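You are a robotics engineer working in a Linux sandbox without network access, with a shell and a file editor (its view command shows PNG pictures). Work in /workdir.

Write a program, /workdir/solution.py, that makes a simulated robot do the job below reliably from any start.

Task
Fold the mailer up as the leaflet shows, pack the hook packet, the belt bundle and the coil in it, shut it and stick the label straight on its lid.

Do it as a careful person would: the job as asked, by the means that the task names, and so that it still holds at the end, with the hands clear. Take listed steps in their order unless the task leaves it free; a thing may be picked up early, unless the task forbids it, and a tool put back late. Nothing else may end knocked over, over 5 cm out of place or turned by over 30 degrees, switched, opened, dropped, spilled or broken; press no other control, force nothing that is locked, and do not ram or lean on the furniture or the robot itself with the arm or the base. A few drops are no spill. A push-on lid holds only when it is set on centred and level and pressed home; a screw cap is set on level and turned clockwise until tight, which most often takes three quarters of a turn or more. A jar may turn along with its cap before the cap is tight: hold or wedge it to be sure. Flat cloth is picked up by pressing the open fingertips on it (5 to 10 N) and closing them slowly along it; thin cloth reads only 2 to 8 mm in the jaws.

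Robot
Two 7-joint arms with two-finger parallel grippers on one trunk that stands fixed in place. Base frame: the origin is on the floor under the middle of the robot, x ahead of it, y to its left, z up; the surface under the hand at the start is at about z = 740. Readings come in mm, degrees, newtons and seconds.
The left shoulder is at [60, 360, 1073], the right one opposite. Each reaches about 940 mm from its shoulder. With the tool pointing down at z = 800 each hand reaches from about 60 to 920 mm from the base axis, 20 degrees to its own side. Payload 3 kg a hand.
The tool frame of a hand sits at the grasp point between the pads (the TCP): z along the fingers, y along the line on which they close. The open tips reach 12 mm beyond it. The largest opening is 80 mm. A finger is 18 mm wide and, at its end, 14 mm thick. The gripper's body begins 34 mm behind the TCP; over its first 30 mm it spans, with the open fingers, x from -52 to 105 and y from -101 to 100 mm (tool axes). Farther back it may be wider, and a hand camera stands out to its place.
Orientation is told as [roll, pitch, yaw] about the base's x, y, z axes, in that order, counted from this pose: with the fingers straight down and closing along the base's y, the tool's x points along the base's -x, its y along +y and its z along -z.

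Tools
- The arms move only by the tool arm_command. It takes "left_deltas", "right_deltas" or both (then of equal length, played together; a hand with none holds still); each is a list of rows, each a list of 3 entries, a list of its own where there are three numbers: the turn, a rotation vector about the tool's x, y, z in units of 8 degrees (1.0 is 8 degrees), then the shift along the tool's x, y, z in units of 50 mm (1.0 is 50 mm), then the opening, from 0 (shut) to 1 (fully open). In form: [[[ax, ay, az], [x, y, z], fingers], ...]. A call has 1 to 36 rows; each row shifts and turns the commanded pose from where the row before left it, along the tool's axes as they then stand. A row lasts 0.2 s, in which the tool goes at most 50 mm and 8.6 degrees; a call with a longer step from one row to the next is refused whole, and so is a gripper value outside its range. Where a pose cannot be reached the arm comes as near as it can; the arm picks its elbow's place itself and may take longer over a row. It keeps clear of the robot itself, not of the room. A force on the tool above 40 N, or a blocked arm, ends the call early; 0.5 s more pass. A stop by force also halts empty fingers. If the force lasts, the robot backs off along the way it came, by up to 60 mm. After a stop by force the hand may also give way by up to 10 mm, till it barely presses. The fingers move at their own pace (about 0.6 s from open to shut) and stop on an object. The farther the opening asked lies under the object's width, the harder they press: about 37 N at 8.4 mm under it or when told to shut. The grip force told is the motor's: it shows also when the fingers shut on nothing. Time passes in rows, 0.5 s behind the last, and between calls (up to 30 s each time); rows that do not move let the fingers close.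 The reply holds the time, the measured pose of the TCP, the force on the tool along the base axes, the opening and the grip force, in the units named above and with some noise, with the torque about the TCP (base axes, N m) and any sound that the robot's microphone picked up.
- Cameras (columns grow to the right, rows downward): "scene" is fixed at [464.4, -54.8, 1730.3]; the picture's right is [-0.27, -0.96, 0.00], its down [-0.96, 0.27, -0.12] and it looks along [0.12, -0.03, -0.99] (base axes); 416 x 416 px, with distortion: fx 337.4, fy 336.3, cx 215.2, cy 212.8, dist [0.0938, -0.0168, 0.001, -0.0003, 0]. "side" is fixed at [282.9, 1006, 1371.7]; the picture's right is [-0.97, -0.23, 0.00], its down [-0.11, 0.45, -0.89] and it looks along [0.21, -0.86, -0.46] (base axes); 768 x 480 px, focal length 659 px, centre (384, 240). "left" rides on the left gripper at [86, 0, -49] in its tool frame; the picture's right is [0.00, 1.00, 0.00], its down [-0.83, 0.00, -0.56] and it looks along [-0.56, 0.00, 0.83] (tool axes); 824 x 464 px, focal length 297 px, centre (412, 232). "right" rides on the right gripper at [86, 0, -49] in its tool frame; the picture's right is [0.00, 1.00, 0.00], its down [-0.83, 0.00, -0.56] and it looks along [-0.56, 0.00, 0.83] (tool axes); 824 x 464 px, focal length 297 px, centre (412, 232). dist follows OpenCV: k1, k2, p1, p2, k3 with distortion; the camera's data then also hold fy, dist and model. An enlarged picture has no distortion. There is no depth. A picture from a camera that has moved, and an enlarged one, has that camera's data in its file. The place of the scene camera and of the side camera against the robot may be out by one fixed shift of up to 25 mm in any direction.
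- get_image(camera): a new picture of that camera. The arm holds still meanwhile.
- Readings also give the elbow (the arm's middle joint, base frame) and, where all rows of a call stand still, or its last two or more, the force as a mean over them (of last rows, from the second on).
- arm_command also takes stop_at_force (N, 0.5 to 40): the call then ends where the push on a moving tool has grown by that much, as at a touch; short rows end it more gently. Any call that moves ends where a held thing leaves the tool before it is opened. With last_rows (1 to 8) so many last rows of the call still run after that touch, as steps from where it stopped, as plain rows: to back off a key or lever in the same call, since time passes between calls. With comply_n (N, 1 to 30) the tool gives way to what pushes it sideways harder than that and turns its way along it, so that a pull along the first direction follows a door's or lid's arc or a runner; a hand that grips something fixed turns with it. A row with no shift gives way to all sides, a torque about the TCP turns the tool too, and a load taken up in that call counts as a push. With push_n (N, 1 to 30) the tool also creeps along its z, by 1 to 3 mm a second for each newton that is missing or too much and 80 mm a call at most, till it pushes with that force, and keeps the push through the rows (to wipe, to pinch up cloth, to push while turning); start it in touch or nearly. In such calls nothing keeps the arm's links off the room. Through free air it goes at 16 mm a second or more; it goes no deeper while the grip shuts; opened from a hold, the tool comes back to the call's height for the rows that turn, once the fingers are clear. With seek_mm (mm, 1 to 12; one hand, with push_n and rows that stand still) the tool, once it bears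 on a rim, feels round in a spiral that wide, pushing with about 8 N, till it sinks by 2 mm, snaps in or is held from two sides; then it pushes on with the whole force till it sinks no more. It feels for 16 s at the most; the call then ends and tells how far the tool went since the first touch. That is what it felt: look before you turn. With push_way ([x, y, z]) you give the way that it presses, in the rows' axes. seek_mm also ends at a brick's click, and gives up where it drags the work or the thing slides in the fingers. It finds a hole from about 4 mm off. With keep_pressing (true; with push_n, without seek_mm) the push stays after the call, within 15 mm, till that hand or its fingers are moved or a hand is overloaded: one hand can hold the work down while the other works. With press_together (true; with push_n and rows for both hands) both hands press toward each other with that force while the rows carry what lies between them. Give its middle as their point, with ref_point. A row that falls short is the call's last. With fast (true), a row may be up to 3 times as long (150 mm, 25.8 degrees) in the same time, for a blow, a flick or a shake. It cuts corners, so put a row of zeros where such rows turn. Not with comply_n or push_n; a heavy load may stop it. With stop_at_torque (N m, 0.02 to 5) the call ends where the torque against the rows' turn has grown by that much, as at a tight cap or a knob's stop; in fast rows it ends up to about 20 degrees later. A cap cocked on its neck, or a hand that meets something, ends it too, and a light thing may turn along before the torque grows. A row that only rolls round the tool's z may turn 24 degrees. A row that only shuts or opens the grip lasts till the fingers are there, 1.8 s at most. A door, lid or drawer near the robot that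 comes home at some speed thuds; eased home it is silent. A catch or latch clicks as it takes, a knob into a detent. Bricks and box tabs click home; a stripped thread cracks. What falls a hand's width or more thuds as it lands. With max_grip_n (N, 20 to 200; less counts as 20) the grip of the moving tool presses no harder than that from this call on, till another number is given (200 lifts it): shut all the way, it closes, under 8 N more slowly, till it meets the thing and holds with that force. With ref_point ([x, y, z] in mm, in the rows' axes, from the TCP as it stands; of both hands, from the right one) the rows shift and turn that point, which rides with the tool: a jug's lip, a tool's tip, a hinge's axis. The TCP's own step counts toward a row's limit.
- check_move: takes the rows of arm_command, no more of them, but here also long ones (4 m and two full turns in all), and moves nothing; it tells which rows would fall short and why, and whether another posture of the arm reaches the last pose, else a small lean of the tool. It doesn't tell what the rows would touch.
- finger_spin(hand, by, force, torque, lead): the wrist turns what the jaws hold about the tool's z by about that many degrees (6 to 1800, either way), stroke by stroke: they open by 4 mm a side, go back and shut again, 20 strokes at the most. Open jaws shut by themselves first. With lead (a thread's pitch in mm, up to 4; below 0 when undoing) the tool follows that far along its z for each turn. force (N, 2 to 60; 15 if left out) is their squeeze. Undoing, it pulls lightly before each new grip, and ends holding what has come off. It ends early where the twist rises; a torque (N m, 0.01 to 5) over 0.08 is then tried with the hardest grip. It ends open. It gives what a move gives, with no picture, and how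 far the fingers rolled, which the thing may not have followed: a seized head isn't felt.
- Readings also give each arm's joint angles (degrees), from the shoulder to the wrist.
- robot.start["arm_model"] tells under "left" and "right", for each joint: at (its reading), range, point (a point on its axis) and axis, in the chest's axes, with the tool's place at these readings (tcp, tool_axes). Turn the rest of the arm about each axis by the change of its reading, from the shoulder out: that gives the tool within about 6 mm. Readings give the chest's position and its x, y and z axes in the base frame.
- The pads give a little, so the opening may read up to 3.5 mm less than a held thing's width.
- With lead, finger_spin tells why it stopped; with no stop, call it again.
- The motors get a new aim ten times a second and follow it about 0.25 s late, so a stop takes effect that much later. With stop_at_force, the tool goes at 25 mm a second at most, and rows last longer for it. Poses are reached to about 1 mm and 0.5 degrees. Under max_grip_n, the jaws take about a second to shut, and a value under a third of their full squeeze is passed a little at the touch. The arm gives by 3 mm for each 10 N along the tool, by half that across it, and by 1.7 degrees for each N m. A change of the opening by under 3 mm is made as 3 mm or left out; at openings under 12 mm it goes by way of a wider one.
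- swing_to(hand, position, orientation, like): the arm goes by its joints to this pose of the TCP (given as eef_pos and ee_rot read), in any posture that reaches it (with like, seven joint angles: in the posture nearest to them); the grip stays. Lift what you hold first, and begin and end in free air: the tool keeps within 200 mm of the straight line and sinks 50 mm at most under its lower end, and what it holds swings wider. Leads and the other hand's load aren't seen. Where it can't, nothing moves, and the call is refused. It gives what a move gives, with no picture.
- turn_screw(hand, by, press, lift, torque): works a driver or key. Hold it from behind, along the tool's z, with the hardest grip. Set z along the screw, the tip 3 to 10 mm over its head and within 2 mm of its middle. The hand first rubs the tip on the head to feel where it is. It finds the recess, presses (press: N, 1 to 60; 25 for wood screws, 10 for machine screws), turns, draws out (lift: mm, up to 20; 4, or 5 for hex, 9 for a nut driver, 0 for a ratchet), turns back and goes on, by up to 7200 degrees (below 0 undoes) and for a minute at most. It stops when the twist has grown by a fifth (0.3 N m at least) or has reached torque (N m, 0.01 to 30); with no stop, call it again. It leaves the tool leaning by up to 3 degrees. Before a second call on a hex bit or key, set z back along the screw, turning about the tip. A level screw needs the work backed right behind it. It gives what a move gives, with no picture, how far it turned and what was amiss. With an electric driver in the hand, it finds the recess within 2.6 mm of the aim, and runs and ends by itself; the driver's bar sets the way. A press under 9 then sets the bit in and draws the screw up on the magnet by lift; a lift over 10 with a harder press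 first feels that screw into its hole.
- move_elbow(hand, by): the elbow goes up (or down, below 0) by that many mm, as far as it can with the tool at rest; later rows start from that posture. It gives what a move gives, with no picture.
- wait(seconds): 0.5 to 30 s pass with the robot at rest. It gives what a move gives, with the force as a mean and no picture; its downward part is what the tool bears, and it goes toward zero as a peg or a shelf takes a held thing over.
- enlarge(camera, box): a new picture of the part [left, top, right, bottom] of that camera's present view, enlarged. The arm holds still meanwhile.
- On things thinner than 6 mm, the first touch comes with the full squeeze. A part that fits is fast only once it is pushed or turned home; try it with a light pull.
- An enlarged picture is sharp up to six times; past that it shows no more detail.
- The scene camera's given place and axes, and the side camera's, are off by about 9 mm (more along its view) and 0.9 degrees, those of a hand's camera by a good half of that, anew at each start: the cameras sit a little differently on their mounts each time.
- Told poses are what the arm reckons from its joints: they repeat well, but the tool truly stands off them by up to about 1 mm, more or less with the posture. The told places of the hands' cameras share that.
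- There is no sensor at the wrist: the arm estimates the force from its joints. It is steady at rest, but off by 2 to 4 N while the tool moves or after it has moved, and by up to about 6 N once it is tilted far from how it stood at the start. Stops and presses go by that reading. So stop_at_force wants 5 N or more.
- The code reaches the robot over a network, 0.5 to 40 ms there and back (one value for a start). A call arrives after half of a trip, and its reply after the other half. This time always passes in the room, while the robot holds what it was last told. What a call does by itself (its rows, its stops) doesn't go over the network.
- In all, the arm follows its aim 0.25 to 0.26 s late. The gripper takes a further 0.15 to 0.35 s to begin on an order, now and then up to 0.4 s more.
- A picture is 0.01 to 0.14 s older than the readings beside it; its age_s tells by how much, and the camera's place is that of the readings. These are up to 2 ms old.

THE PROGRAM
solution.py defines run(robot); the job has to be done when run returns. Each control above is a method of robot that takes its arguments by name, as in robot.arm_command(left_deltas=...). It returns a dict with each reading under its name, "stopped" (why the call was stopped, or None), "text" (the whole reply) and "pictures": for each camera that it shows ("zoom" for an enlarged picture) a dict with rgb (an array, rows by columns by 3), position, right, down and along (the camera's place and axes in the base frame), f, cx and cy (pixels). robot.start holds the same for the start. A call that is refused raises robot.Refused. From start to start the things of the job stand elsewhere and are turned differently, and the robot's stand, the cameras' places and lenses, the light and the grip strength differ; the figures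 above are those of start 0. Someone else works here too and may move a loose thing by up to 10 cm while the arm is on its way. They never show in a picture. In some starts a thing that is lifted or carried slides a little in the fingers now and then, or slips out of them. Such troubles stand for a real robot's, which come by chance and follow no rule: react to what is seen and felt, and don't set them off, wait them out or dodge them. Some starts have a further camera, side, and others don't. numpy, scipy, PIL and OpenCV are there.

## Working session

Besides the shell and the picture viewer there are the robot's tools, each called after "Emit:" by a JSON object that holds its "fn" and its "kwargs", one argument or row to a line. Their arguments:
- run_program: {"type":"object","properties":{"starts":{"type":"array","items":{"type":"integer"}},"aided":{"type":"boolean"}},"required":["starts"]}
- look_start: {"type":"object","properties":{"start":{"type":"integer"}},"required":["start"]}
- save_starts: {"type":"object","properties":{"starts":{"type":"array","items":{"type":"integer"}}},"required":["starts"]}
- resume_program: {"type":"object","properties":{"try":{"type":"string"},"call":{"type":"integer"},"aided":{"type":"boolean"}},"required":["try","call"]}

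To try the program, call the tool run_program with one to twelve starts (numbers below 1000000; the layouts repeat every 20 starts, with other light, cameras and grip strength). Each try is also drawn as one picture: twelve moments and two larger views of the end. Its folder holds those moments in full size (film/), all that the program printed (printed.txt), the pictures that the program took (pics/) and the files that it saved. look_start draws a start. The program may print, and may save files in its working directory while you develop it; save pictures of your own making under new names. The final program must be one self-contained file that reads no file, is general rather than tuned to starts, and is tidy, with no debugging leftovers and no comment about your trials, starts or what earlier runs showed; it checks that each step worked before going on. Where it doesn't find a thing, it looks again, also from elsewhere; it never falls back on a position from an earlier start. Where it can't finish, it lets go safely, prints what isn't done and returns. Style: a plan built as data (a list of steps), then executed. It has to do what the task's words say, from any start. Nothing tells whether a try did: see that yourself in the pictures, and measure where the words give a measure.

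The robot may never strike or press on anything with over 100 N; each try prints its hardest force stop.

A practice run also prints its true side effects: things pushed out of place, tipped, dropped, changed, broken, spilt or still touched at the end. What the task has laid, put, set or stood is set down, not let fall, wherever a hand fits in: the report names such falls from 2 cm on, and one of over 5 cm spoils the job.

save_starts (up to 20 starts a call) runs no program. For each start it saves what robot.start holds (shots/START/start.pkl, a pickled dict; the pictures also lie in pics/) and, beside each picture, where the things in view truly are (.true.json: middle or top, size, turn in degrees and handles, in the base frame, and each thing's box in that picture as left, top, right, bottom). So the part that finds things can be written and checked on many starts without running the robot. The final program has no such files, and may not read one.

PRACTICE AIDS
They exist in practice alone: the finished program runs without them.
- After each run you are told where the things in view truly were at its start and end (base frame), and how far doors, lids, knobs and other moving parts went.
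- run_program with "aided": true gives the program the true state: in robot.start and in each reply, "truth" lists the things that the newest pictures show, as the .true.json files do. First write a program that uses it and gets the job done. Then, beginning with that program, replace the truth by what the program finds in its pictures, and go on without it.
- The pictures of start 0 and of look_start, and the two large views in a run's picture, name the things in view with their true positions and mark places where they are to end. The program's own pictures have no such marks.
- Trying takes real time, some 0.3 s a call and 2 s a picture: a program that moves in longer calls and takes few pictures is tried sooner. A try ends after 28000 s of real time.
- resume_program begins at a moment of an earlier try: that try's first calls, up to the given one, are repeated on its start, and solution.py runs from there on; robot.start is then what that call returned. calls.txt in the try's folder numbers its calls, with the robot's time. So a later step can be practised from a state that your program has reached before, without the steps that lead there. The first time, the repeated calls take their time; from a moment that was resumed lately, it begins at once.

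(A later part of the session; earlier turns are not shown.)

Emit:
{"fn": "run_program", "kwargs": {
  "starts": [111,112,116,117,100,113,67,129],
  "aided": true
}}

```text
start 111: the program ran to its end; ended at 342 s after 138 calls; force stops 0; side effects: none; picture: runs/093_start111/film.png
truly, at the start (base frame, mm): mailer middle [454.0, 48.0, 741.0], turned -94.0 degrees; hook packet middle [637.0, 293.0, 748.0], turned -105.0 degrees; mailer inside top [458.0, 48.0, 743.0], turned -94.0 degrees; belt bundle middle [368.0, 273.0, 748.0], turned -110.0 degrees; coil middle [513.0, 370.0, 748.0], turned -172.0 degrees; label middle [586.0, -205.0, 815.0], turned -79.0 degrees; label feeder middle [623.0, -198.0, 777.0], turned -79.0 degrees; mailer right back ear middle [533.0, -81.0, 741.0], turned to 0.0 degrees (shut 90.0, open 0.0); mailer right lid wing middle [621.0, -81.0, 741.0], turned to 0.0 degrees (shut 90.0, open 0.0); mailer right outer wall middle [445.0, -90.0, 741.0], turned to -0.0 degrees (shut 90.0, open 0.0); mailer right wall top middle [442.0, -127.0, 741.0], turned to 0.0 degrees (shut 90.0, open 0.0); mailer back wall middle [543.0, 42.0, 741.0], turned to -0.0 degrees (shut 90.0, open 0.0); mailer lid middle [629.0, 36.0, 741.0], turned to -0.0 degrees (shut 90.0, open 0.0); mailer right inner wall middle [440.0, -164.0, 741.0], turned to 0.0 degrees (shut 90.0, open 0.0); mailer left inner wall middle [469.0, 261.0, 741.0], turned to 0.0 degrees (shut 90.0, open 0.0); mailer tuck flap middle [713.0, 30.0, 741.0], turned to -0.0 degrees (shut 90.0, open 0.0)
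truly, at the end (base frame, mm): mailer middle [488.0, 193.0, 742.0], turned -90.0 degrees; hook packet middle [641.0, 510.0, 748.0], turned -105.0 degrees; mailer inside top [492.0, 193.0, 743.0], turned -90.0 degrees; belt bundle middle [371.0, 509.0, 748.0], turned -110.0 degrees; coil middle [511.0, 508.0, 748.0], turned -172.0 degrees; label middle [586.0, -205.0, 815.0], turned -79.0 degrees; mailer left inner wall middle [488.0, 406.0, 742.0], turned to -0.0 degrees (shut 90.0, open 0.0); mailer right inner wall middle [488.0, -20.0, 742.0], turned to 0.0 degrees (shut 90.0, open 0.0); mailer left front ear middle [426.0, 317.0, 774.0], turned to 0.0 degrees (shut 90.0, open 0.0); mailer right front ear middle [426.0, 69.0, 774.0], turned to 0.0 degrees (shut 90.0, open 0.0); mailer left wall top middle [488.0, 369.0, 742.0], turned to 0.0 degrees (shut 90.0, open 0.0); mailer right wall top middle [488.0, 17.0, 742.0], turned to -0.0 degrees (shut 90.0, open 0.0); mailer left outer wall middle [488.0, 331.0, 742.0], turned to 0.0 degrees (shut 90.0, open 0.0); mailer right outer wall middle [488.0, 55.0, 742.0], turned to 0.0 degrees (shut 90.0, open 0.0); mailer left back ear middle [575.0, 317.0, 742.0], turned to 0.1 degrees (shut 90.0, open 0.0); mailer right back ear middle [575.0, 69.0, 742.0], turned to 0.7 degrees (shut 90.0, open 0.0)
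truly, parts that move: mailer right back ear turns from 90 (shut) to 0 (open) degrees: 0 at the start, 0 to 0.7 on the way, 0.7 at the end; mailer right lid wing turns from 90 (shut) to 0 (open) degrees: 0 at the start, 0 to 0 on the way, 0 at the end; mailer right outer wall turns from 90 (shut) to 0 (open) degrees: -0 at the start, -0.1 to 0.8 on the way, 0 at the end; mailer right wall top turns from 90 (shut) to 0 (open) degrees: 0 at the start, 0 to 0 on the way, -0 at the end; mailer back wall turns from 90 (shut) to 0 (open) degrees: -0 at the start, -0 to 6.9 on the way, -0 at the end; mailer lid turns from 90 (shut) to 0 (open) degrees: -0 at the start, -0 to 4.5 on the way, 0 at the end; mailer right inner wall turns from 90 (shut) to 0 (open) degrees: 0 at the start, 0 to 0 on the way, 0 at the end; mailer left inner wall turns from 90 (shut) to 0 (open) degrees: 0 at the start, -0.1 to 0 on the way, -0 at the end
Trouble at 'fold the front wall up': test
Trouble at 'fold the front wall up': there is no card in the fingers
Trouble at 'fold the front wall up': there is no card in the fingers
Trouble at 'fold the front wall up': stopped in row 8 (right hand): the held thing left the tool; the commanded pose is now the measured one
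Trouble at 'fold the front wall up': there is no card in the fingers
Trouble at 'fold the front wall up': there is no card in the fingers
Trouble at 'fold the front wall up': there is no card in the fingers
ok to step 3

start 112: the program ran to its end; ended at 242 s after 92 calls; force stops 0; side effects: none; picture: runs/093_start112/film.png
truly, at the start (base frame, mm): mailer middle [588.0, 100.0, 741.0], turned -68.0 degrees; hook packet middle [556.0, 401.0, 748.0], turned -132.0 degrees; mailer inside top [591.0, 101.0, 743.0], turned -68.0 degrees; belt bundle middle [451.0, 482.0, 748.0], turned -175.0 degrees; coil middle [659.0, 426.0, 748.0], turned 76.0 degrees; label middle [487.0, -352.0, 815.0], turned -81.0 degrees; mailer left inner wall middle [509.0, 298.0, 741.0], turned to 0.0 degrees (shut 90.0, open 0.0); mailer front wall middle [506.0, 67.0, 741.0], turned to 0.0 degrees (shut 90.0, open 0.0); mailer right front ear middle [552.0, -48.0, 741.0], turned to -0.0 degrees (shut 90.0, open 0.0); mailer left wall top middle [523.0, 263.0, 741.0], turned to 0.0 degrees (shut 90.0, open 0.0); mailer right outer wall middle [639.0, -29.0, 741.0], turned to -0.0 degrees (shut 90.0, open 0.0); mailer left outer wall middle [537.0, 228.0, 741.0], turned to -0.0 degrees (shut 90.0, open 0.0); mailer left front ear middle [461.0, 183.0, 741.0], turned to -0.0 degrees (shut 90.0, open 0.0); mailer right wall top middle [653.0, -64.0, 741.0], turned to 0.0 degrees (shut 90.0, open 0.0); mailer right inner wall middle [666.0, -98.0, 741.0], turned to 0.0 degrees (shut 90.0, open 0.0); mailer left back ear middle [623.0, 247.0, 741.0], turned to 0.0 degrees (shut 90.0, open 0.0)
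truly, at the end (base frame, mm): mailer middle [530.0, 143.0, 741.0], turned -90.0 degrees; hook packet middle [531.0, 560.0, 748.0], turned -132.0 degrees; mailer inside top [534.0, 143.0, 743.0], turned -90.0 degrees; belt bundle middle [451.0, 482.0, 748.0], turned -175.0 degrees; coil middle [621.0, 499.0, 748.0], turned 76.0 degrees; label middle [487.0, -352.0, 815.0], turned -81.0 degrees; mailer right front ear middle [467.0, 19.0, 773.0], turned to 0.2 degrees (shut 90.0, open 0.0); mailer right inner wall middle [530.0, -70.0, 742.0], turned to 0.2 degrees (shut 90.0, open 0.0); mailer right wall top middle [530.0, -33.0, 742.0], turned to 0.3 degrees (shut 90.0, open 0.0); mailer left inner wall middle [530.0, 356.0, 742.0], turned to 0.0 degrees (shut 90.0, open 0.0); mailer right outer wall middle [530.0, 5.0, 742.0], turned to 0.0 degrees (shut 90.0, open 0.0); mailer left wall top middle [530.0, 319.0, 742.0], turned to 0.0 degrees (shut 90.0, open 0.0); mailer right back ear middle [617.0, 19.0, 742.0], turned to 1.2 degrees (shut 90.0, open 0.0); mailer left front ear middle [468.0, 267.0, 774.0], turned to 0.8 degrees (shut 90.0, open 0.0); mailer left outer wall middle [530.0, 281.0, 742.0], turned to 0.0 degrees (shut 90.0, open 0.0); mailer left back ear middle [617.0, 267.0, 742.0], turned to 0.2 degrees (shut 90.0, open 0.0)
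truly, parts that move: mailer left inner wall turns from 90 (shut) to 0 (open) degrees: 0 at the start, 0 to 0 on the way, 0 at the end; mailer front wall turns from 90 (shut) to 0 (open) degrees: 0 at the start, 0 to 127.5 on the way, 75 at the end; mailer right front ear turns from 90 (shut) to 0 (open) degrees: -0 at the start, -0 to 0.2 on the way, 0.2 at the end; mailer left wall top turns from 90 (shut) to 0 (open) degrees: 0 at the start, 0 to 0 on the way, 0 at the end; mailer right outer wall turns from 90 (shut) to 0 (open) degrees: -0 at the start, -0.5 to 1.6 on the way, 0 at the end; mailer left outer wall turns from 90 (shut) to 0 (open) degrees: -0 at the start, -0.5 to -0 on the way, 0 at the end; mailer left front ear turns from 90 (shut) to 0 (open) degrees: -0 at the start, -0 to 0.8 on the way, 0.8 at the end; mailer right wall top turns from 90 (shut) to 0 (open) degrees: 0 at the start, 0 to 0.3 on the way, 0.3 at the end
Trouble at 'fold the front wall up': test
ok to step 3

start 116: the program ran to its end; ended at 337 s after 133 calls; force stops 4, the hardest at 45 N; side effects: none; picture: runs/093_start116/film.png
truly, at the start (base frame, mm): mailer middle [545.0, -76.0, 741.0], turned -48.0 degrees; hook packet middle [800.0, 319.0, 748.0], turned -174.0 degrees; mailer inside top [548.0, -74.0, 743.0], turned -48.0 degrees; belt bundle middle [548.0, 352.0, 748.0], turned 126.0 degrees; coil middle [490.0, 163.0, 748.0], turned -12.0 degrees; label middle [498.0, -383.0, 815.0], turned -110.0 degrees; mailer left inner wall middle [402.0, 83.0, 741.0], turned to -0.0 degrees (shut 90.0, open 0.0); mailer left lid wing middle [597.0, 128.0, 741.0], turned to 0.0 degrees (shut 90.0, open 0.0); mailer left back ear middle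 [527.0, 74.0, 741.0], turned to 0.0 degrees (shut 90.0, open 0.0); mailer left wall top middle [427.0, 55.0, 741.0], turned to -0.0 degrees (shut 90.0, open 0.0); mailer right outer wall middle [637.0, -179.0, 741.0], turned to -0.0 degrees (shut 90.0, open 0.0); mailer right front ear middle [562.0, -227.0, 741.0], turned to -0.0 degrees (shut 90.0, open 0.0); mailer front wall middle [479.0, -135.0, 741.0], turned to 0.0 degrees (shut 90.0, open 0.0); mailer right wall top middle [662.0, -207.0, 741.0], turned to 0.0 degrees (shut 90.0, open 0.0); mailer left outer wall middle [453.0, 27.0, 741.0], turned to -0.0 degrees (shut 90.0, open 0.0); mailer right back ear middle [692.0, -110.0, 741.0], turned to 0.0 degrees (shut 90.0, open 0.0)
truly, at the end (base frame, mm): mailer middle [506.0, 131.0, 742.0], turned -90.0 degrees; hook packet middle [688.0, 450.0, 748.0], turned -174.0 degrees; mailer inside top [510.0, 131.0, 743.0], turned -90.0 degrees; belt bundle middle [549.0, 450.0, 748.0], turned 126.0 degrees; coil middle [439.0, 451.0, 748.0], turned -12.0 degrees; label middle [498.0, -383.0, 815.0], turned -110.0 degrees; mailer left inner wall middle [506.0, 345.0, 742.0], turned to 0.0 degrees (shut 90.0, open 0.0); mailer right inner wall middle [506.0, -82.0, 742.0], turned to 0.0 degrees (shut 90.0, open 0.0); mailer left front ear middle [443.0, 255.0, 773.0], turned to 0.0 degrees (shut 90.0, open 0.0); mailer right front ear middle [443.0, 7.0, 773.0], turned to 0.0 degrees (shut 90.0, open 0.0); mailer left wall top middle [506.0, 307.0, 742.0], turned to 0.0 degrees (shut 90.0, open 0.0); mailer right wall top middle [506.0, -44.0, 742.0], turned to 0.0 degrees (shut 90.0, open 0.0); mailer left outer wall middle [506.0, 269.0, 742.0], turned to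 0.2 degrees (shut 90.0, open 0.0); mailer right outer wall middle [506.0, -7.0, 742.0], turned to 0.1 degrees (shut 90.0, open 0.0); mailer left back ear middle [593.0, 255.0, 742.0], turned to 0.4 degrees (shut 90.0, open 0.0); mailer right back ear middle [593.0, 8.0, 742.0], turned to 0.4 degrees (shut 90.0, open 0.0)
truly, parts that move: mailer left inner wall turns from 90 (shut) to 0 (open) degrees: -0 at the start, -0 to 0.1 on the way, 0 at the end; mailer left lid wing turns from 90 (shut) to 0 (open) degrees: 0 at the start, 0 to 0.8 on the way, 0.3 at the end; mailer left back ear turns from 90 (shut) to 0 (open) degrees: 0 at the start, 0 to 0.4 on the way, 0.4 at the end; mailer left wall top turns from 90 (shut) to 0 (open) degrees: -0 at the start, -0 to 0.1 on the way, 0 at the end; mailer right outer wall turns from 90 (shut) to 0 (open) degrees: -0 at the start, -0.2 to 0.5 on the way, 0.1 at the end; mailer right front ear turns from 90 (shut) to 0 (open) degrees: -0 at the start, -0 to -0 on the way, 0 at the end; mailer front wall turns from 90 (shut) to 0 (open) degrees: 0 at the start, 0 to 127.1 on the way, 74.6 at the end; mailer right wall top turns from 90 (shut) to 0 (open) degrees: 0 at the start, 0 to 0.1 on the way, 0 at the end
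Trouble at 'fold the front wall up': test
Trouble at 'fold the front wall up': there is no card in the fingers
Trouble at 'fold the front wall up': there is no card in the fingers
Trouble at 'fold the front wall up': there is no card in the fingers
Trouble at 'fold the front wall up': there is no card in the fingers
Trouble at 'fold the front wall up': stopped in row 5 (right hand): the force on the tool passed its limit at 44 N (the readings are from after the stop); the commanded pose is now the measured one
ok to step 3

start 117: the program ran to its end; ended at 265 s after 103 calls; force stops 0; side effects: none; picture: runs/093_start117/film.png
truly, at the start (base frame, mm): mailer middle [413.0, 147.0, 741.0], turned -130.0 degrees; hook packet middle [489.0, 439.0, 748.0], turned 76.0 degrees; mailer inside top [416.0, 144.0, 743.0], turned -130.0 degrees; belt bundle middle [378.0, 376.0, 748.0], turned -79.0 degrees; coil middle [666.0, 202.0, 748.0], turned -170.0 degrees; label middle [619.0, -325.0, 815.0], turned -67.0 degrees; mailer lid middle [547.0, 34.0, 741.0], turned to -0.0 degrees (shut 90.0, open 0.0); mailer right lid wing middle [471.0, -56.0, 741.0], turned to 0.0 degrees (shut 90.0, open 0.0); mailer tuck flap middle [611.0, -20.0, 741.0], turned to -0.0 degrees (shut 90.0, open 0.0); mailer back wall middle [481.0, 90.0, 741.0], turned to -0.0 degrees (shut 90.0, open 0.0); mailer right back ear middle [400.0, -4.0, 741.0], turned to 0.0 degrees (shut 90.0, open 0.0); mailer left lid wing middle [623.0, 124.0, 741.0], turned to 0.0 degrees (shut 90.0, open 0.0); mailer left back ear middle [560.0, 185.0, 741.0], turned to 0.0 degrees (shut 90.0, open 0.0); mailer left front ear middle [427.0, 298.0, 741.0], turned to -0.0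 degrees (shut 90.0, open 0.0); mailer right outer wall middle [324.0, 41.0, 741.0], turned to -0.0 degrees (shut 90.0, open 0.0); mailer left inner wall middle [551.0, 310.0, 741.0], turned to 0.0 degrees (shut 90.0, open 0.0)
truly, at the end (base frame, mm): mailer middle [481.0, 51.0, 742.0], turned -90.0 degrees; hook packet middle [489.0, 439.0, 748.0], turned 76.0 degrees; mailer inside top [485.0, 51.0, 743.0], turned -90.0 degrees; belt bundle middle [368.0, 452.0, 748.0], turned -79.0 degrees; coil middle [668.0, 391.0, 748.0], turned -170.0 degrees; label middle [619.0, -325.0, 815.0], turned -67.0 degrees; mailer right front ear middle [418.0, -73.0, 774.0], turned to -0.2 degrees (shut 90.0, open 0.0); mailer right inner wall middle [480.0, -162.0, 742.0], turned to 0.3 degrees (shut 90.0, open 0.0); mailer left inner wall middle [481.0, 264.0, 742.0], turned to -0.0 degrees (shut 90.0, open 0.0); mailer right wall top middle [480.0, -125.0, 742.0], turned to 0.3 degrees (shut 90.0, open 0.0); mailer left wall top middle [481.0, 227.0, 742.0], turned to 0.1 degrees (shut 90.0, open 0.0); mailer left front ear middle [418.0, 175.0, 774.0], turned to 0.0 degrees (shut 90.0, open 0.0); mailer right outer wall middle [480.0, -87.0, 742.0], turned to 0.2 degrees (shut 90.0, open 0.0); mailer right back ear middle [567.0, -73.0, 742.0], turned to 1.2 degrees (shut 90.0, open 0.0); mailer left outer wall middle [481.0, 189.0, 742.0], turned to 0.0 degrees (shut 90.0, open 0.0); mailer left back ear middle [568.0, 175.0, 742.0], turned to 0.1 degrees (shut 90.0, open 0.0)
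truly, parts that move: mailer lid turns from 90 (shut) to 0 (open) degrees: -0 at the start, -0 to 4.8 on the way, 0 at the end; mailer right lid wing turns from 90 (shut) to 0 (open) degrees: 0 at the start, 0 to 0 on the way, 0 at the end; mailer tuck flap turns from 90 (shut) to 0 (open) degrees: -0 at the start, -0 to 2.3 on the way, 1.3 at the end; mailer back wall turns from 90 (shut) to 0 (open) degrees: -0 at the start, -0 to 7.1 on the way, 0 at the end; mailer right back ear turns from 90 (shut) to 0 (open) degrees: 0 at the start, 0 to 1.4 on the way, 1.2 at the end; mailer left lid wing turns from 90 (shut) to 0 (open) degrees: 0 at the start, 0 to 0.7 on the way, 0 at the end; mailer left back ear turns from 90 (shut) to 0 (open) degrees: 0 at the start, 0 to 0.3 on the way, 0.1 at the end; mailer left front ear turns from 90 (shut) to 0 (open) degrees: -0 at the start, -0 to -0 on the way, 0 at the end
Trouble at 'fold the front wall up': test
ok to step 3

start 100: the program ran to its end; ended at 277 s after 110 calls; force stops 0; side effects: none; picture: runs/093_start100/film.png
truly, at the start (base frame, mm): mailer middle [458.0, -29.0, 741.0], turned -102.0 degrees; hook packet middle [670.0, 162.0, 748.0], turned -180.0 degrees; mailer inside top [462.0, -30.0, 743.0], turned -102.0 degrees; belt bundle middle [433.0, 276.0, 748.0], turned 98.0 degrees; coil middle [629.0, 254.0, 748.0], turned -105.0 degrees; label middle [618.0, -351.0, 815.0], turned -90.0 degrees; label feeder middle [656.0, -352.0, 777.0], turned -90.0 degrees; mailer right lid wing middle [605.0, -180.0, 741.0], turned to 0.0 degrees (shut 90.0, open 0.0); mailer right back ear middle [518.0, -168.0, 741.0], turned to 0.0 degrees (shut 90.0, open 0.0); mailer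 tuck flap middle [711.0, -82.0, 741.0], turned to -0.0 degrees (shut 90.0, open 0.0); mailer lid middle [630.0, -65.0, 741.0], turned to -0.0 degrees (shut 90.0, open 0.0); mailer right inner wall middle [414.0, -238.0, 741.0], turned to 0.0 degrees (shut 90.0, open 0.0); mailer right wall top middle [422.0, -202.0, 741.0], turned to 0.0 degrees (shut 90.0, open 0.0); mailer left inner wall middle [501.0, 179.0, 741.0], turned to 0.0 degrees (shut 90.0, open 0.0); mailer right outer wall middle [430.0, -164.0, 741.0], turned to -0.0 degrees (shut 90.0, open 0.0); mailer back wall middle [545.0, -47.0, 741.0], turned to -0.0 degrees (shut 90.0, open 0.0)
truly, at the end (base frame, mm): mailer middle [479.0, 32.0, 742.0], turned -90.0 degrees; hook packet middle [690.0, 440.0, 748.0], turned -180.0 degrees; mailer inside top [483.0, 32.0, 743.0], turned -90.0 degrees; belt bundle middle [471.0, 349.0, 748.0], turned 99.0 degrees; coil middle [630.0, 348.0, 748.0], turned -105.0 degrees; label middle [618.0, -351.0, 815.0], turned -90.0 degrees; mailer left inner wall middle [479.0, 245.0, 742.0], turned to 0.0 degrees (shut 90.0, open 0.0); mailer left front ear middle [417.0, 156.0, 774.0], turned to 0.1 degrees (shut 90.0, open 0.0); mailer right inner wall middle [479.0, -181.0, 742.0], turned to 0.1 degrees (shut 90.0, open 0.0); mailer right front ear middle [417.0, -92.0, 774.0], turned to 0.0 degrees (shut 90.0, open 0.0); mailer left wall top middle [479.0, 208.0, 742.0], turned to 0.1 degrees (shut 90.0, open 0.0); mailer right wall top middle [479.0, -144.0, 742.0], turned to 0.0 degrees (shut 90.0, open 0.0); mailer left outer wall middle [479.0, 170.0, 742.0], turned to 0.0 degrees (shut 90.0, open 0.0); mailer right outer wall middle [479.0, -106.0, 742.0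], turned to 0.0 degrees (shut 90.0, open 0.0); mailer left back ear middle [566.0, 156.0, 742.0], turned to 0.0 degrees (shut 90.0, open 0.0); mailer right back ear middle [566.0, -92.0, 742.0], turned to 1.1 degrees (shut 90.0, open 0.0)
truly, parts that move: mailer right lid wing turns from 90 (shut) to 0 (open) degrees: 0 at the start, 0 to 0 on the way, 0 at the end; mailer right back ear turns from 90 (shut) to 0 (open) degrees: 0 at the start, 0 to 1.4 on the way, 1.1 at the end; mailer tuck flap turns from 90 (shut) to 0 (open) degrees: -0 at the start, -0 to 2 on the way, 1.2 at the end; mailer lid turns from 90 (shut) to 0 (open) degrees: -0 at the start, -0 to 4.8 on the way, 0 at the end; mailer right inner wall turns from 90 (shut) to 0 (open) degrees: 0 at the start, 0 to 0.1 on the way, 0.1 at the end; mailer right wall top turns from 90 (shut) to 0 (open) degrees: 0 at the start, 0 to 0.1 on the way, 0 at the end; mailer left inner wall turns from 90 (shut) to 0 (open) degrees: 0 at the start, 0 to 0.1 on the way, 0 at the end; mailer right outer wall turns from 90 (shut) to 0 (open) degrees: -0 at the start, -0 to 1.4 on the way, 0 at the end
Trouble at 'fold the front wall up': test
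Trouble at 'fold the front wall up': there is no card in the fingers
Trouble at 'fold the front wall up': there is no card in the fingers
Trouble at 'fold the front wall up': there is no card in the fingers
ok to step 3

start 113: the program ran to its end; ended at 280 s after 107 calls; force stops 0; side effects: none; picture: runs/093_start113/film.png
truly, at the start (base frame, mm): mailer middle [554.0, 146.0, 741.0], turned -156.0 degrees; hook packet middle [369.0, 350.0, 748.0], turned -36.0 degrees; mailer inside top [556.0, 143.0, 743.0], turned -156.0 degrees; belt bundle middle [297.0, 188.0, 748.0], turned 166.0 degrees; coil middle [526.0, 366.0, 748.0], turned -145.0 degrees; label middle [576.0, -378.0, 815.0], turned -102.0 degrees; mailer left front ear middle [633.0, 276.0, 741.0], turned to -0.0 degrees (shut 90.0, open 0.0); mailer front wall middle [519.0, 227.0, 741.0], turned to 0.0 degrees (shut 90.0, open 0.0); mailer lid middle [625.0, -14.0, 741.0], turned to -0.0 degrees (shut 90.0, open 0.0); mailer tuck flap middle [658.0, -91.0, 741.0], turned to -0.0 degrees (shut 90.0, open 0.0); mailer back wall middle [590.0, 65.0, 741.0], turned to -0.0 degrees (shut 90.0, open 0.0); mailer left lid wing middle [732.0, 33.0, 741.0], turned to 0.0 degrees (shut 90.0, open 0.0); mailer right lid wing middle [517.0, -61.0, 741.0], turned to 0.0 degrees (shut 90.0, open 0.0); leaflet middle [887.0, -31.0, 873.0], turned -94.0 degrees; mailer right front ear middle [406.0, 176.0, 741.0], turned to -0.0 degrees (shut 90.0, open 0.0); mailer left back ear middle [703.0, 116.0, 741.0], turned to 0.0 degrees (shut 90.0, open 0.0)
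truly, at the end (base frame, mm): mailer middle [467.0, 10.0, 742.0], turned -90.0 degrees; hook packet middle [370.0, 450.0, 748.0], turned -36.0 degrees; mailer inside top [471.0, 10.0, 743.0], turned -90.0 degrees; belt bundle middle [320.0, 549.0, 748.0], turned 167.0 degrees; coil middle [471.0, 419.0, 748.0], turned -145.0 degrees; label middle [576.0, -378.0, 815.0], turned -102.0 degrees; mailer left inner wall middle [468.0, 223.0, 742.0], turned to -0.0 degrees (shut 90.0, open 0.0); mailer right inner wall middle [466.0, -203.0, 742.0], turned to 0.0 degrees (shut 90.0, open 0.0); mailer left front ear middle [406.0, 134.0, 774.0], turned to 0.3 degrees (shut 90.0, open 0.0); mailer right front ear middle [405.0, -113.0, 774.0], turned to 0.6 degrees (shut 90.0, open 0.0); mailer left wall top middle [468.0, 186.0, 742.0], turned to 0.0 degrees (shut 90.0, open 0.0); mailer right wall top middle [467.0, -166.0, 742.0], turned to 0.1 degrees (shut 90.0, open 0.0); mailer left outer wall middle [468.0, 148.0, 742.0], turned to 0.0 degrees (shut 90.0, open 0.0); mailer right outer wall middle [467.0, -128.0, 742.0], turned to 0.0 degrees (shut 90.0, open 0.0); mailer right back ear middle [554.0, -114.0, 742.0], turned to 1.2 degrees (shut 90.0, open 0.0); mailer left back ear middle [555.0, 134.0, 742.0], turned to 0.2 degrees (shut 90.0, open 0.0)
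truly, parts that move: mailer left front ear turns from 90 (shut) to 0 (open) degrees: -0 at the start, -0 to 0.7 on the way, 0.3 at the end; mailer front wall turns from 90 (shut) to 0 (open) degrees: 0 at the start, 0 to 127.8 on the way, 75.1 at the end; mailer lid turns from 90 (shut) to 0 (open) degrees: -0 at the start, -0 to 4.4 on the way, 0.3 at the end; mailer tuck flap turns from 90 (shut) to 0 (open) degrees: -0 at the start, -0 to 2.2 on the way, 1.2 at the end; mailer back wall turns from 90 (shut) to 0 (open) degrees: -0 at the start, -0 to 6.7 on the way, -0 at the end; mailer left lid wing turns from 90 (shut) to 0 (open) degrees: 0 at the start, 0 to 0.3 on the way, 0.2 at the end; mailer right lid wing turns from 90 (shut) to 0 (open) degrees: 0 at the start, 0 to 0 on the way, 0 at the end; mailer right front ear turns from 90 (shut) to 0 (open) degrees: -0 at the start, -0 to 0.7 on the way, 0.6 at the end
Trouble at 'fold the front wall up': test
Trouble at 'fold the front wall up': stopped in row 13 (right hand): the held thing left the tool; the commanded pose is now the measured one
ok to step 3

start 67: the program ran to its end; ended at 379 s after 136 calls; force stops 1, the hardest at 40 N; side effects: none; picture: runs/093_start67/film.png
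truly, at the start (base frame, mm): mailer middle [653.0, -45.0, 741.0], turned 113.0 degrees; hook packet middle [442.0, 185.0, 748.0], turned -47.0 degrees; mailer inside top [650.0, -47.0, 743.0], turned 113.0 degrees; belt bundle middle [582.0, 383.0, 748.0], turned 8.0 degrees; coil middle [428.0, 304.0, 748.0], turned -32.0 degrees; label middle [710.0, -361.0, 815.0], turned -85.0 degrees; mailer back wall middle [572.0, -80.0, 741.0], turned to -0.0 degrees (shut 90.0, open 0.0); mailer lid middle [492.0, -113.0, 741.0], turned to -0.0 degrees (shut 90.0, open 0.0); mailer left back ear middle [621.0, -193.0, 741.0], turned to 0.0 degrees (shut 90.0, open 0.0); mailer left lid wing middle [537.0, -222.0, 741.0], turned to 0.0 degrees (shut 90.0, open 0.0); mailer right inner wall middle [571.0, 151.0, 741.0], turned to 0.0 degrees (shut 90.0, open 0.0); mailer left outer wall middle [707.0, -173.0, 741.0], turned to -0.0 degrees (shut 90.0, open 0.0); mailer tuck flap middle [415.0, -145.0, 741.0], turned to -0.0 degrees (shut 90.0, open 0.0); mailer right back ear middle [525.0, 35.0, 741.0], turned to 0.0 degrees (shut 90.0, open 0.0); mailer right lid wing middle [446.0, -5.0, 741.0], turned to 0.0 degrees (shut 90.0, open 0.0); mailer right wall top middle [585.0, 117.0, 741.0], turned to 0.0 degrees (shut 90.0, open 0.0)
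truly, at the end (base frame, mm): mailer middle [483.0, -18.0, 742.0], turned -90.0 degrees; hook packet middle [449.0, 411.0, 748.0], turned -47.0 degrees; mailer inside top [487.0, -18.0, 743.0], turned -90.0 degrees; belt bundle middle [582.0, 383.0, 748.0], turned 8.0 degrees; coil middle [428.0, 304.0, 748.0], turned -32.0 degrees; label middle [710.0, -361.0, 815.0], turned -85.0 degrees; mailer right front ear middle [420.0, -142.0, 774.0], turned to 0.0 degrees (shut 90.0, open 0.0); mailer right inner wall middle [483.0, -231.0, 742.0], turned to -0.0 degrees (shut 90.0, open 0.0); mailer right wall top middle [483.0, -194.0, 742.0], turned to 0.0 degrees (shut 90.0, open 0.0); mailer left inner wall middle [483.0, 195.0, 742.0], turned to -0.0 degrees (shut 90.0, open 0.0); mailer right outer wall middle [483.0, -156.0, 742.0], turned to 0.1 degrees (shut 90.0, open 0.0); mailer left wall top middle [483.0, 158.0, 742.0], turned to 0.1 degrees (shut 90.0, open 0.0); mailer left front ear middle [420.0, 106.0, 774.0], turned to 0.4 degrees (shut 90.0, open 0.0); mailer right back ear middle [570.0, -142.0, 742.0], turned to 0.6 degrees (shut 90.0, open 0.0); mailer left outer wall middle [483.0, 120.0, 742.0], turned to 0.1 degrees (shut 90.0, open 0.0); mailer left back ear middle [570.0, 106.0, 742.0], turned to 0.1 degrees (shut 90.0, open 0.0)
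truly, parts that move: mailer back wall turns from 90 (shut) to 0 (open) degrees: -0 at the start, -0 to 6.8 on the way, 0.1 at the end; mailer lid turns from 90 (shut) to 0 (open) degrees: -0 at the start, -0 to 4.3 on the way, 0.6 at the end; mailer left back ear turns from 90 (shut) to 0 (open) degrees: 0 at the start, 0 to 0.1 on the way, 0.1 at the end; mailer left lid wing turns from 90 (shut) to 0 (open) degrees: 0 at the start, -0.2 to 0.8 on the way, 0 at the end; mailer right inner wall turns from 90 (shut) to 0 (open) degrees: 0 at the start, 0 to 0 on the way, -0 at the end; mailer left outer wall turns from 90 (shut) to 0 (open) degrees: -0 at the start, -0.6 to 0.1 on the way, 0.1 at the end; mailer tuck flap turns from 90 (shut) to 0 (open) degrees: -0 at the start, -0 to 2.5 on the way, 1.2 at the end; mailer right back ear turns from 90 (shut) to 0 (open) degrees: 0 at the start, 0 to 0.7 on the way, 0.6 at the end
Trouble at 'fold the front wall up': the finger slips over the blank's far edge
Trouble at 'fold the front wall up': the finger slips over the blank's far edge
Trouble at 'fold the front wall up': stopped in row 13 (right hand): the held thing left the tool; the commanded pose is now the measured one
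ok to step 3

start 129: the program ran to its end; ended at 263 s after 100 calls; force stops 0; side effects: none; picture: runs/093_start129/film.png
truly, at the start (base frame, mm): mailer middle [485.0, 62.0, 741.0], turned -72.0 degrees; hook packet middle [374.0, 372.0, 748.0], turned -75.0 degrees; mailer inside top [489.0, 63.0, 743.0], turned -72.0 degrees; belt bundle middle [371.0, 476.0, 748.0], turned 135.0 degrees; coil middle [577.0, 380.0, 748.0], turned -95.0 degrees; label middle [460.0, -316.0, 815.0], turned -93.0 degrees; mailer right front ear middle [441.0, -83.0, 741.0], turned to -0.0 degrees (shut 90.0, open 0.0); mailer front wall middle [401.0, 34.0, 741.0], turned to 0.0 degrees (shut 90.0, open 0.0); mailer right outer wall middle [528.0, -69.0, 741.0], turned to -0.0 degrees (shut 90.0, open 0.0); mailer right wall top middle [540.0, -105.0, 741.0], turned to 0.0 degrees (shut 90.0, open 0.0); mailer left inner wall middle [417.0, 264.0, 741.0], turned to 0.0 degrees (shut 90.0, open 0.0); mailer right inner wall middle [552.0, -140.0, 741.0], turned to 0.0 degrees (shut 90.0, open 0.0); mailer left wall top middle [429.0, 229.0, 741.0], turned to 0.0 degrees (shut 90.0, open 0.0); mailer left back ear middle [528.0, 207.0, 741.0], turned to 0.0 degrees (shut 90.0, open 0.0); mailer left lid wing middle [614.0, 229.0, 741.0], turned to 0.0 degrees (shut 90.0, open 0.0); mailer right back ear middle [607.0, -28.0, 741.0], turned to 0.0 degrees (shut 90.0, open 0.0)
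truly, at the end (base frame, mm): mailer middle [505.0, 171.0, 742.0], turned -90.0 degrees; hook packet middle [330.0, 561.0, 748.0], turned -75.0 degrees; mailer inside top [509.0, 171.0, 743.0], turned -90.0 degrees; belt bundle middle [430.0, 521.0, 748.0], turned 135.0 degrees; coil middle [580.0, 510.0, 748.0], turned -96.0 degrees; label middle [460.0, -316.0, 815.0], turned -93.0 degrees; mailer right front ear middle [442.0, 47.0, 773.0], turned to -0.6 degrees (shut 90.0, open 0.0); mailer right inner wall middle [505.0, -42.0, 742.0], turned to 0.4 degrees (shut 90.0, open 0.0); mailer right wall top middle [505.0, -5.0, 742.0], turned to 0.4 degrees (shut 90.0, open 0.0); mailer left inner wall middle [504.0, 384.0, 742.0], turned to 0.1 degrees (shut 90.0, open 0.0); mailer right outer wall middle [505.0, 33.0, 742.0], turned to 0.1 degrees (shut 90.0, open 0.0); mailer left wall top middle [504.0, 347.0, 742.0], turned to 0.1 degrees (shut 90.0, open 0.0); mailer left front ear middle [442.0, 295.0, 773.0], turned to -0.3 degrees (shut 90.0, open 0.0); mailer right back ear middle [592.0, 47.0, 742.0], turned to 1.2 degrees (shut 90.0, open 0.0); mailer left outer wall middle [504.0, 309.0, 742.0], turned to 0.0 degrees (shut 90.0, open 0.0); mailer left back ear middle [592.0, 295.0, 742.0], turned to 0.2 degrees (shut 90.0, open 0.0)
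truly, parts that move: mailer right front ear turns from 90 (shut) to 0 (open) degrees: -0 at the start, -0.6 to -0 on the way, -0.6 at the end; mailer front wall turns from 90 (shut) to 0 (open) degrees: 0 at the start, 0 to 128.1 on the way, 75.3 at the end; mailer right outer wall turns from 90 (shut) to 0 (open) degrees: -0 at the start, -0.5 to 1.3 on the way, 0.1 at the end; mailer right wall top turns from 90 (shut) to 0 (open) degrees: 0 at the start, 0 to 0.4 on the way, 0.4 at the end; mailer left inner wall turns from 90 (shut) to 0 (open) degrees: 0 at the start, 0 to 0.2 on the way, 0.1 at the end; mailer right inner wall turns from 90 (shut) to 0 (open) degrees: 0 at the start, 0 to 0.5 on the way, 0.4 at the end; mailer left wall top turns from 90 (shut) to 0 (open) degrees: 0 at the start, 0 to 0.1 on the way, 0.1 at the end; mailer left back ear turns from 90 (shut) to 0 (open) degrees: 0 at the start, 0 to 0.2 on the way, 0.2 at the end
Trouble at 'fold the front wall up': test
ok to step 3
```

```bash
cd /workdir; wc -l src/*.py; awk 'length>120' src/*.py | head
```

```text
  341 src/a_motion.py
  168 src/b_model.py
  336 src/c_vision.py
  427 src/d_job.py
  495 src/e_steps.py
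   92 src/f_plan.py
 1859 total
```

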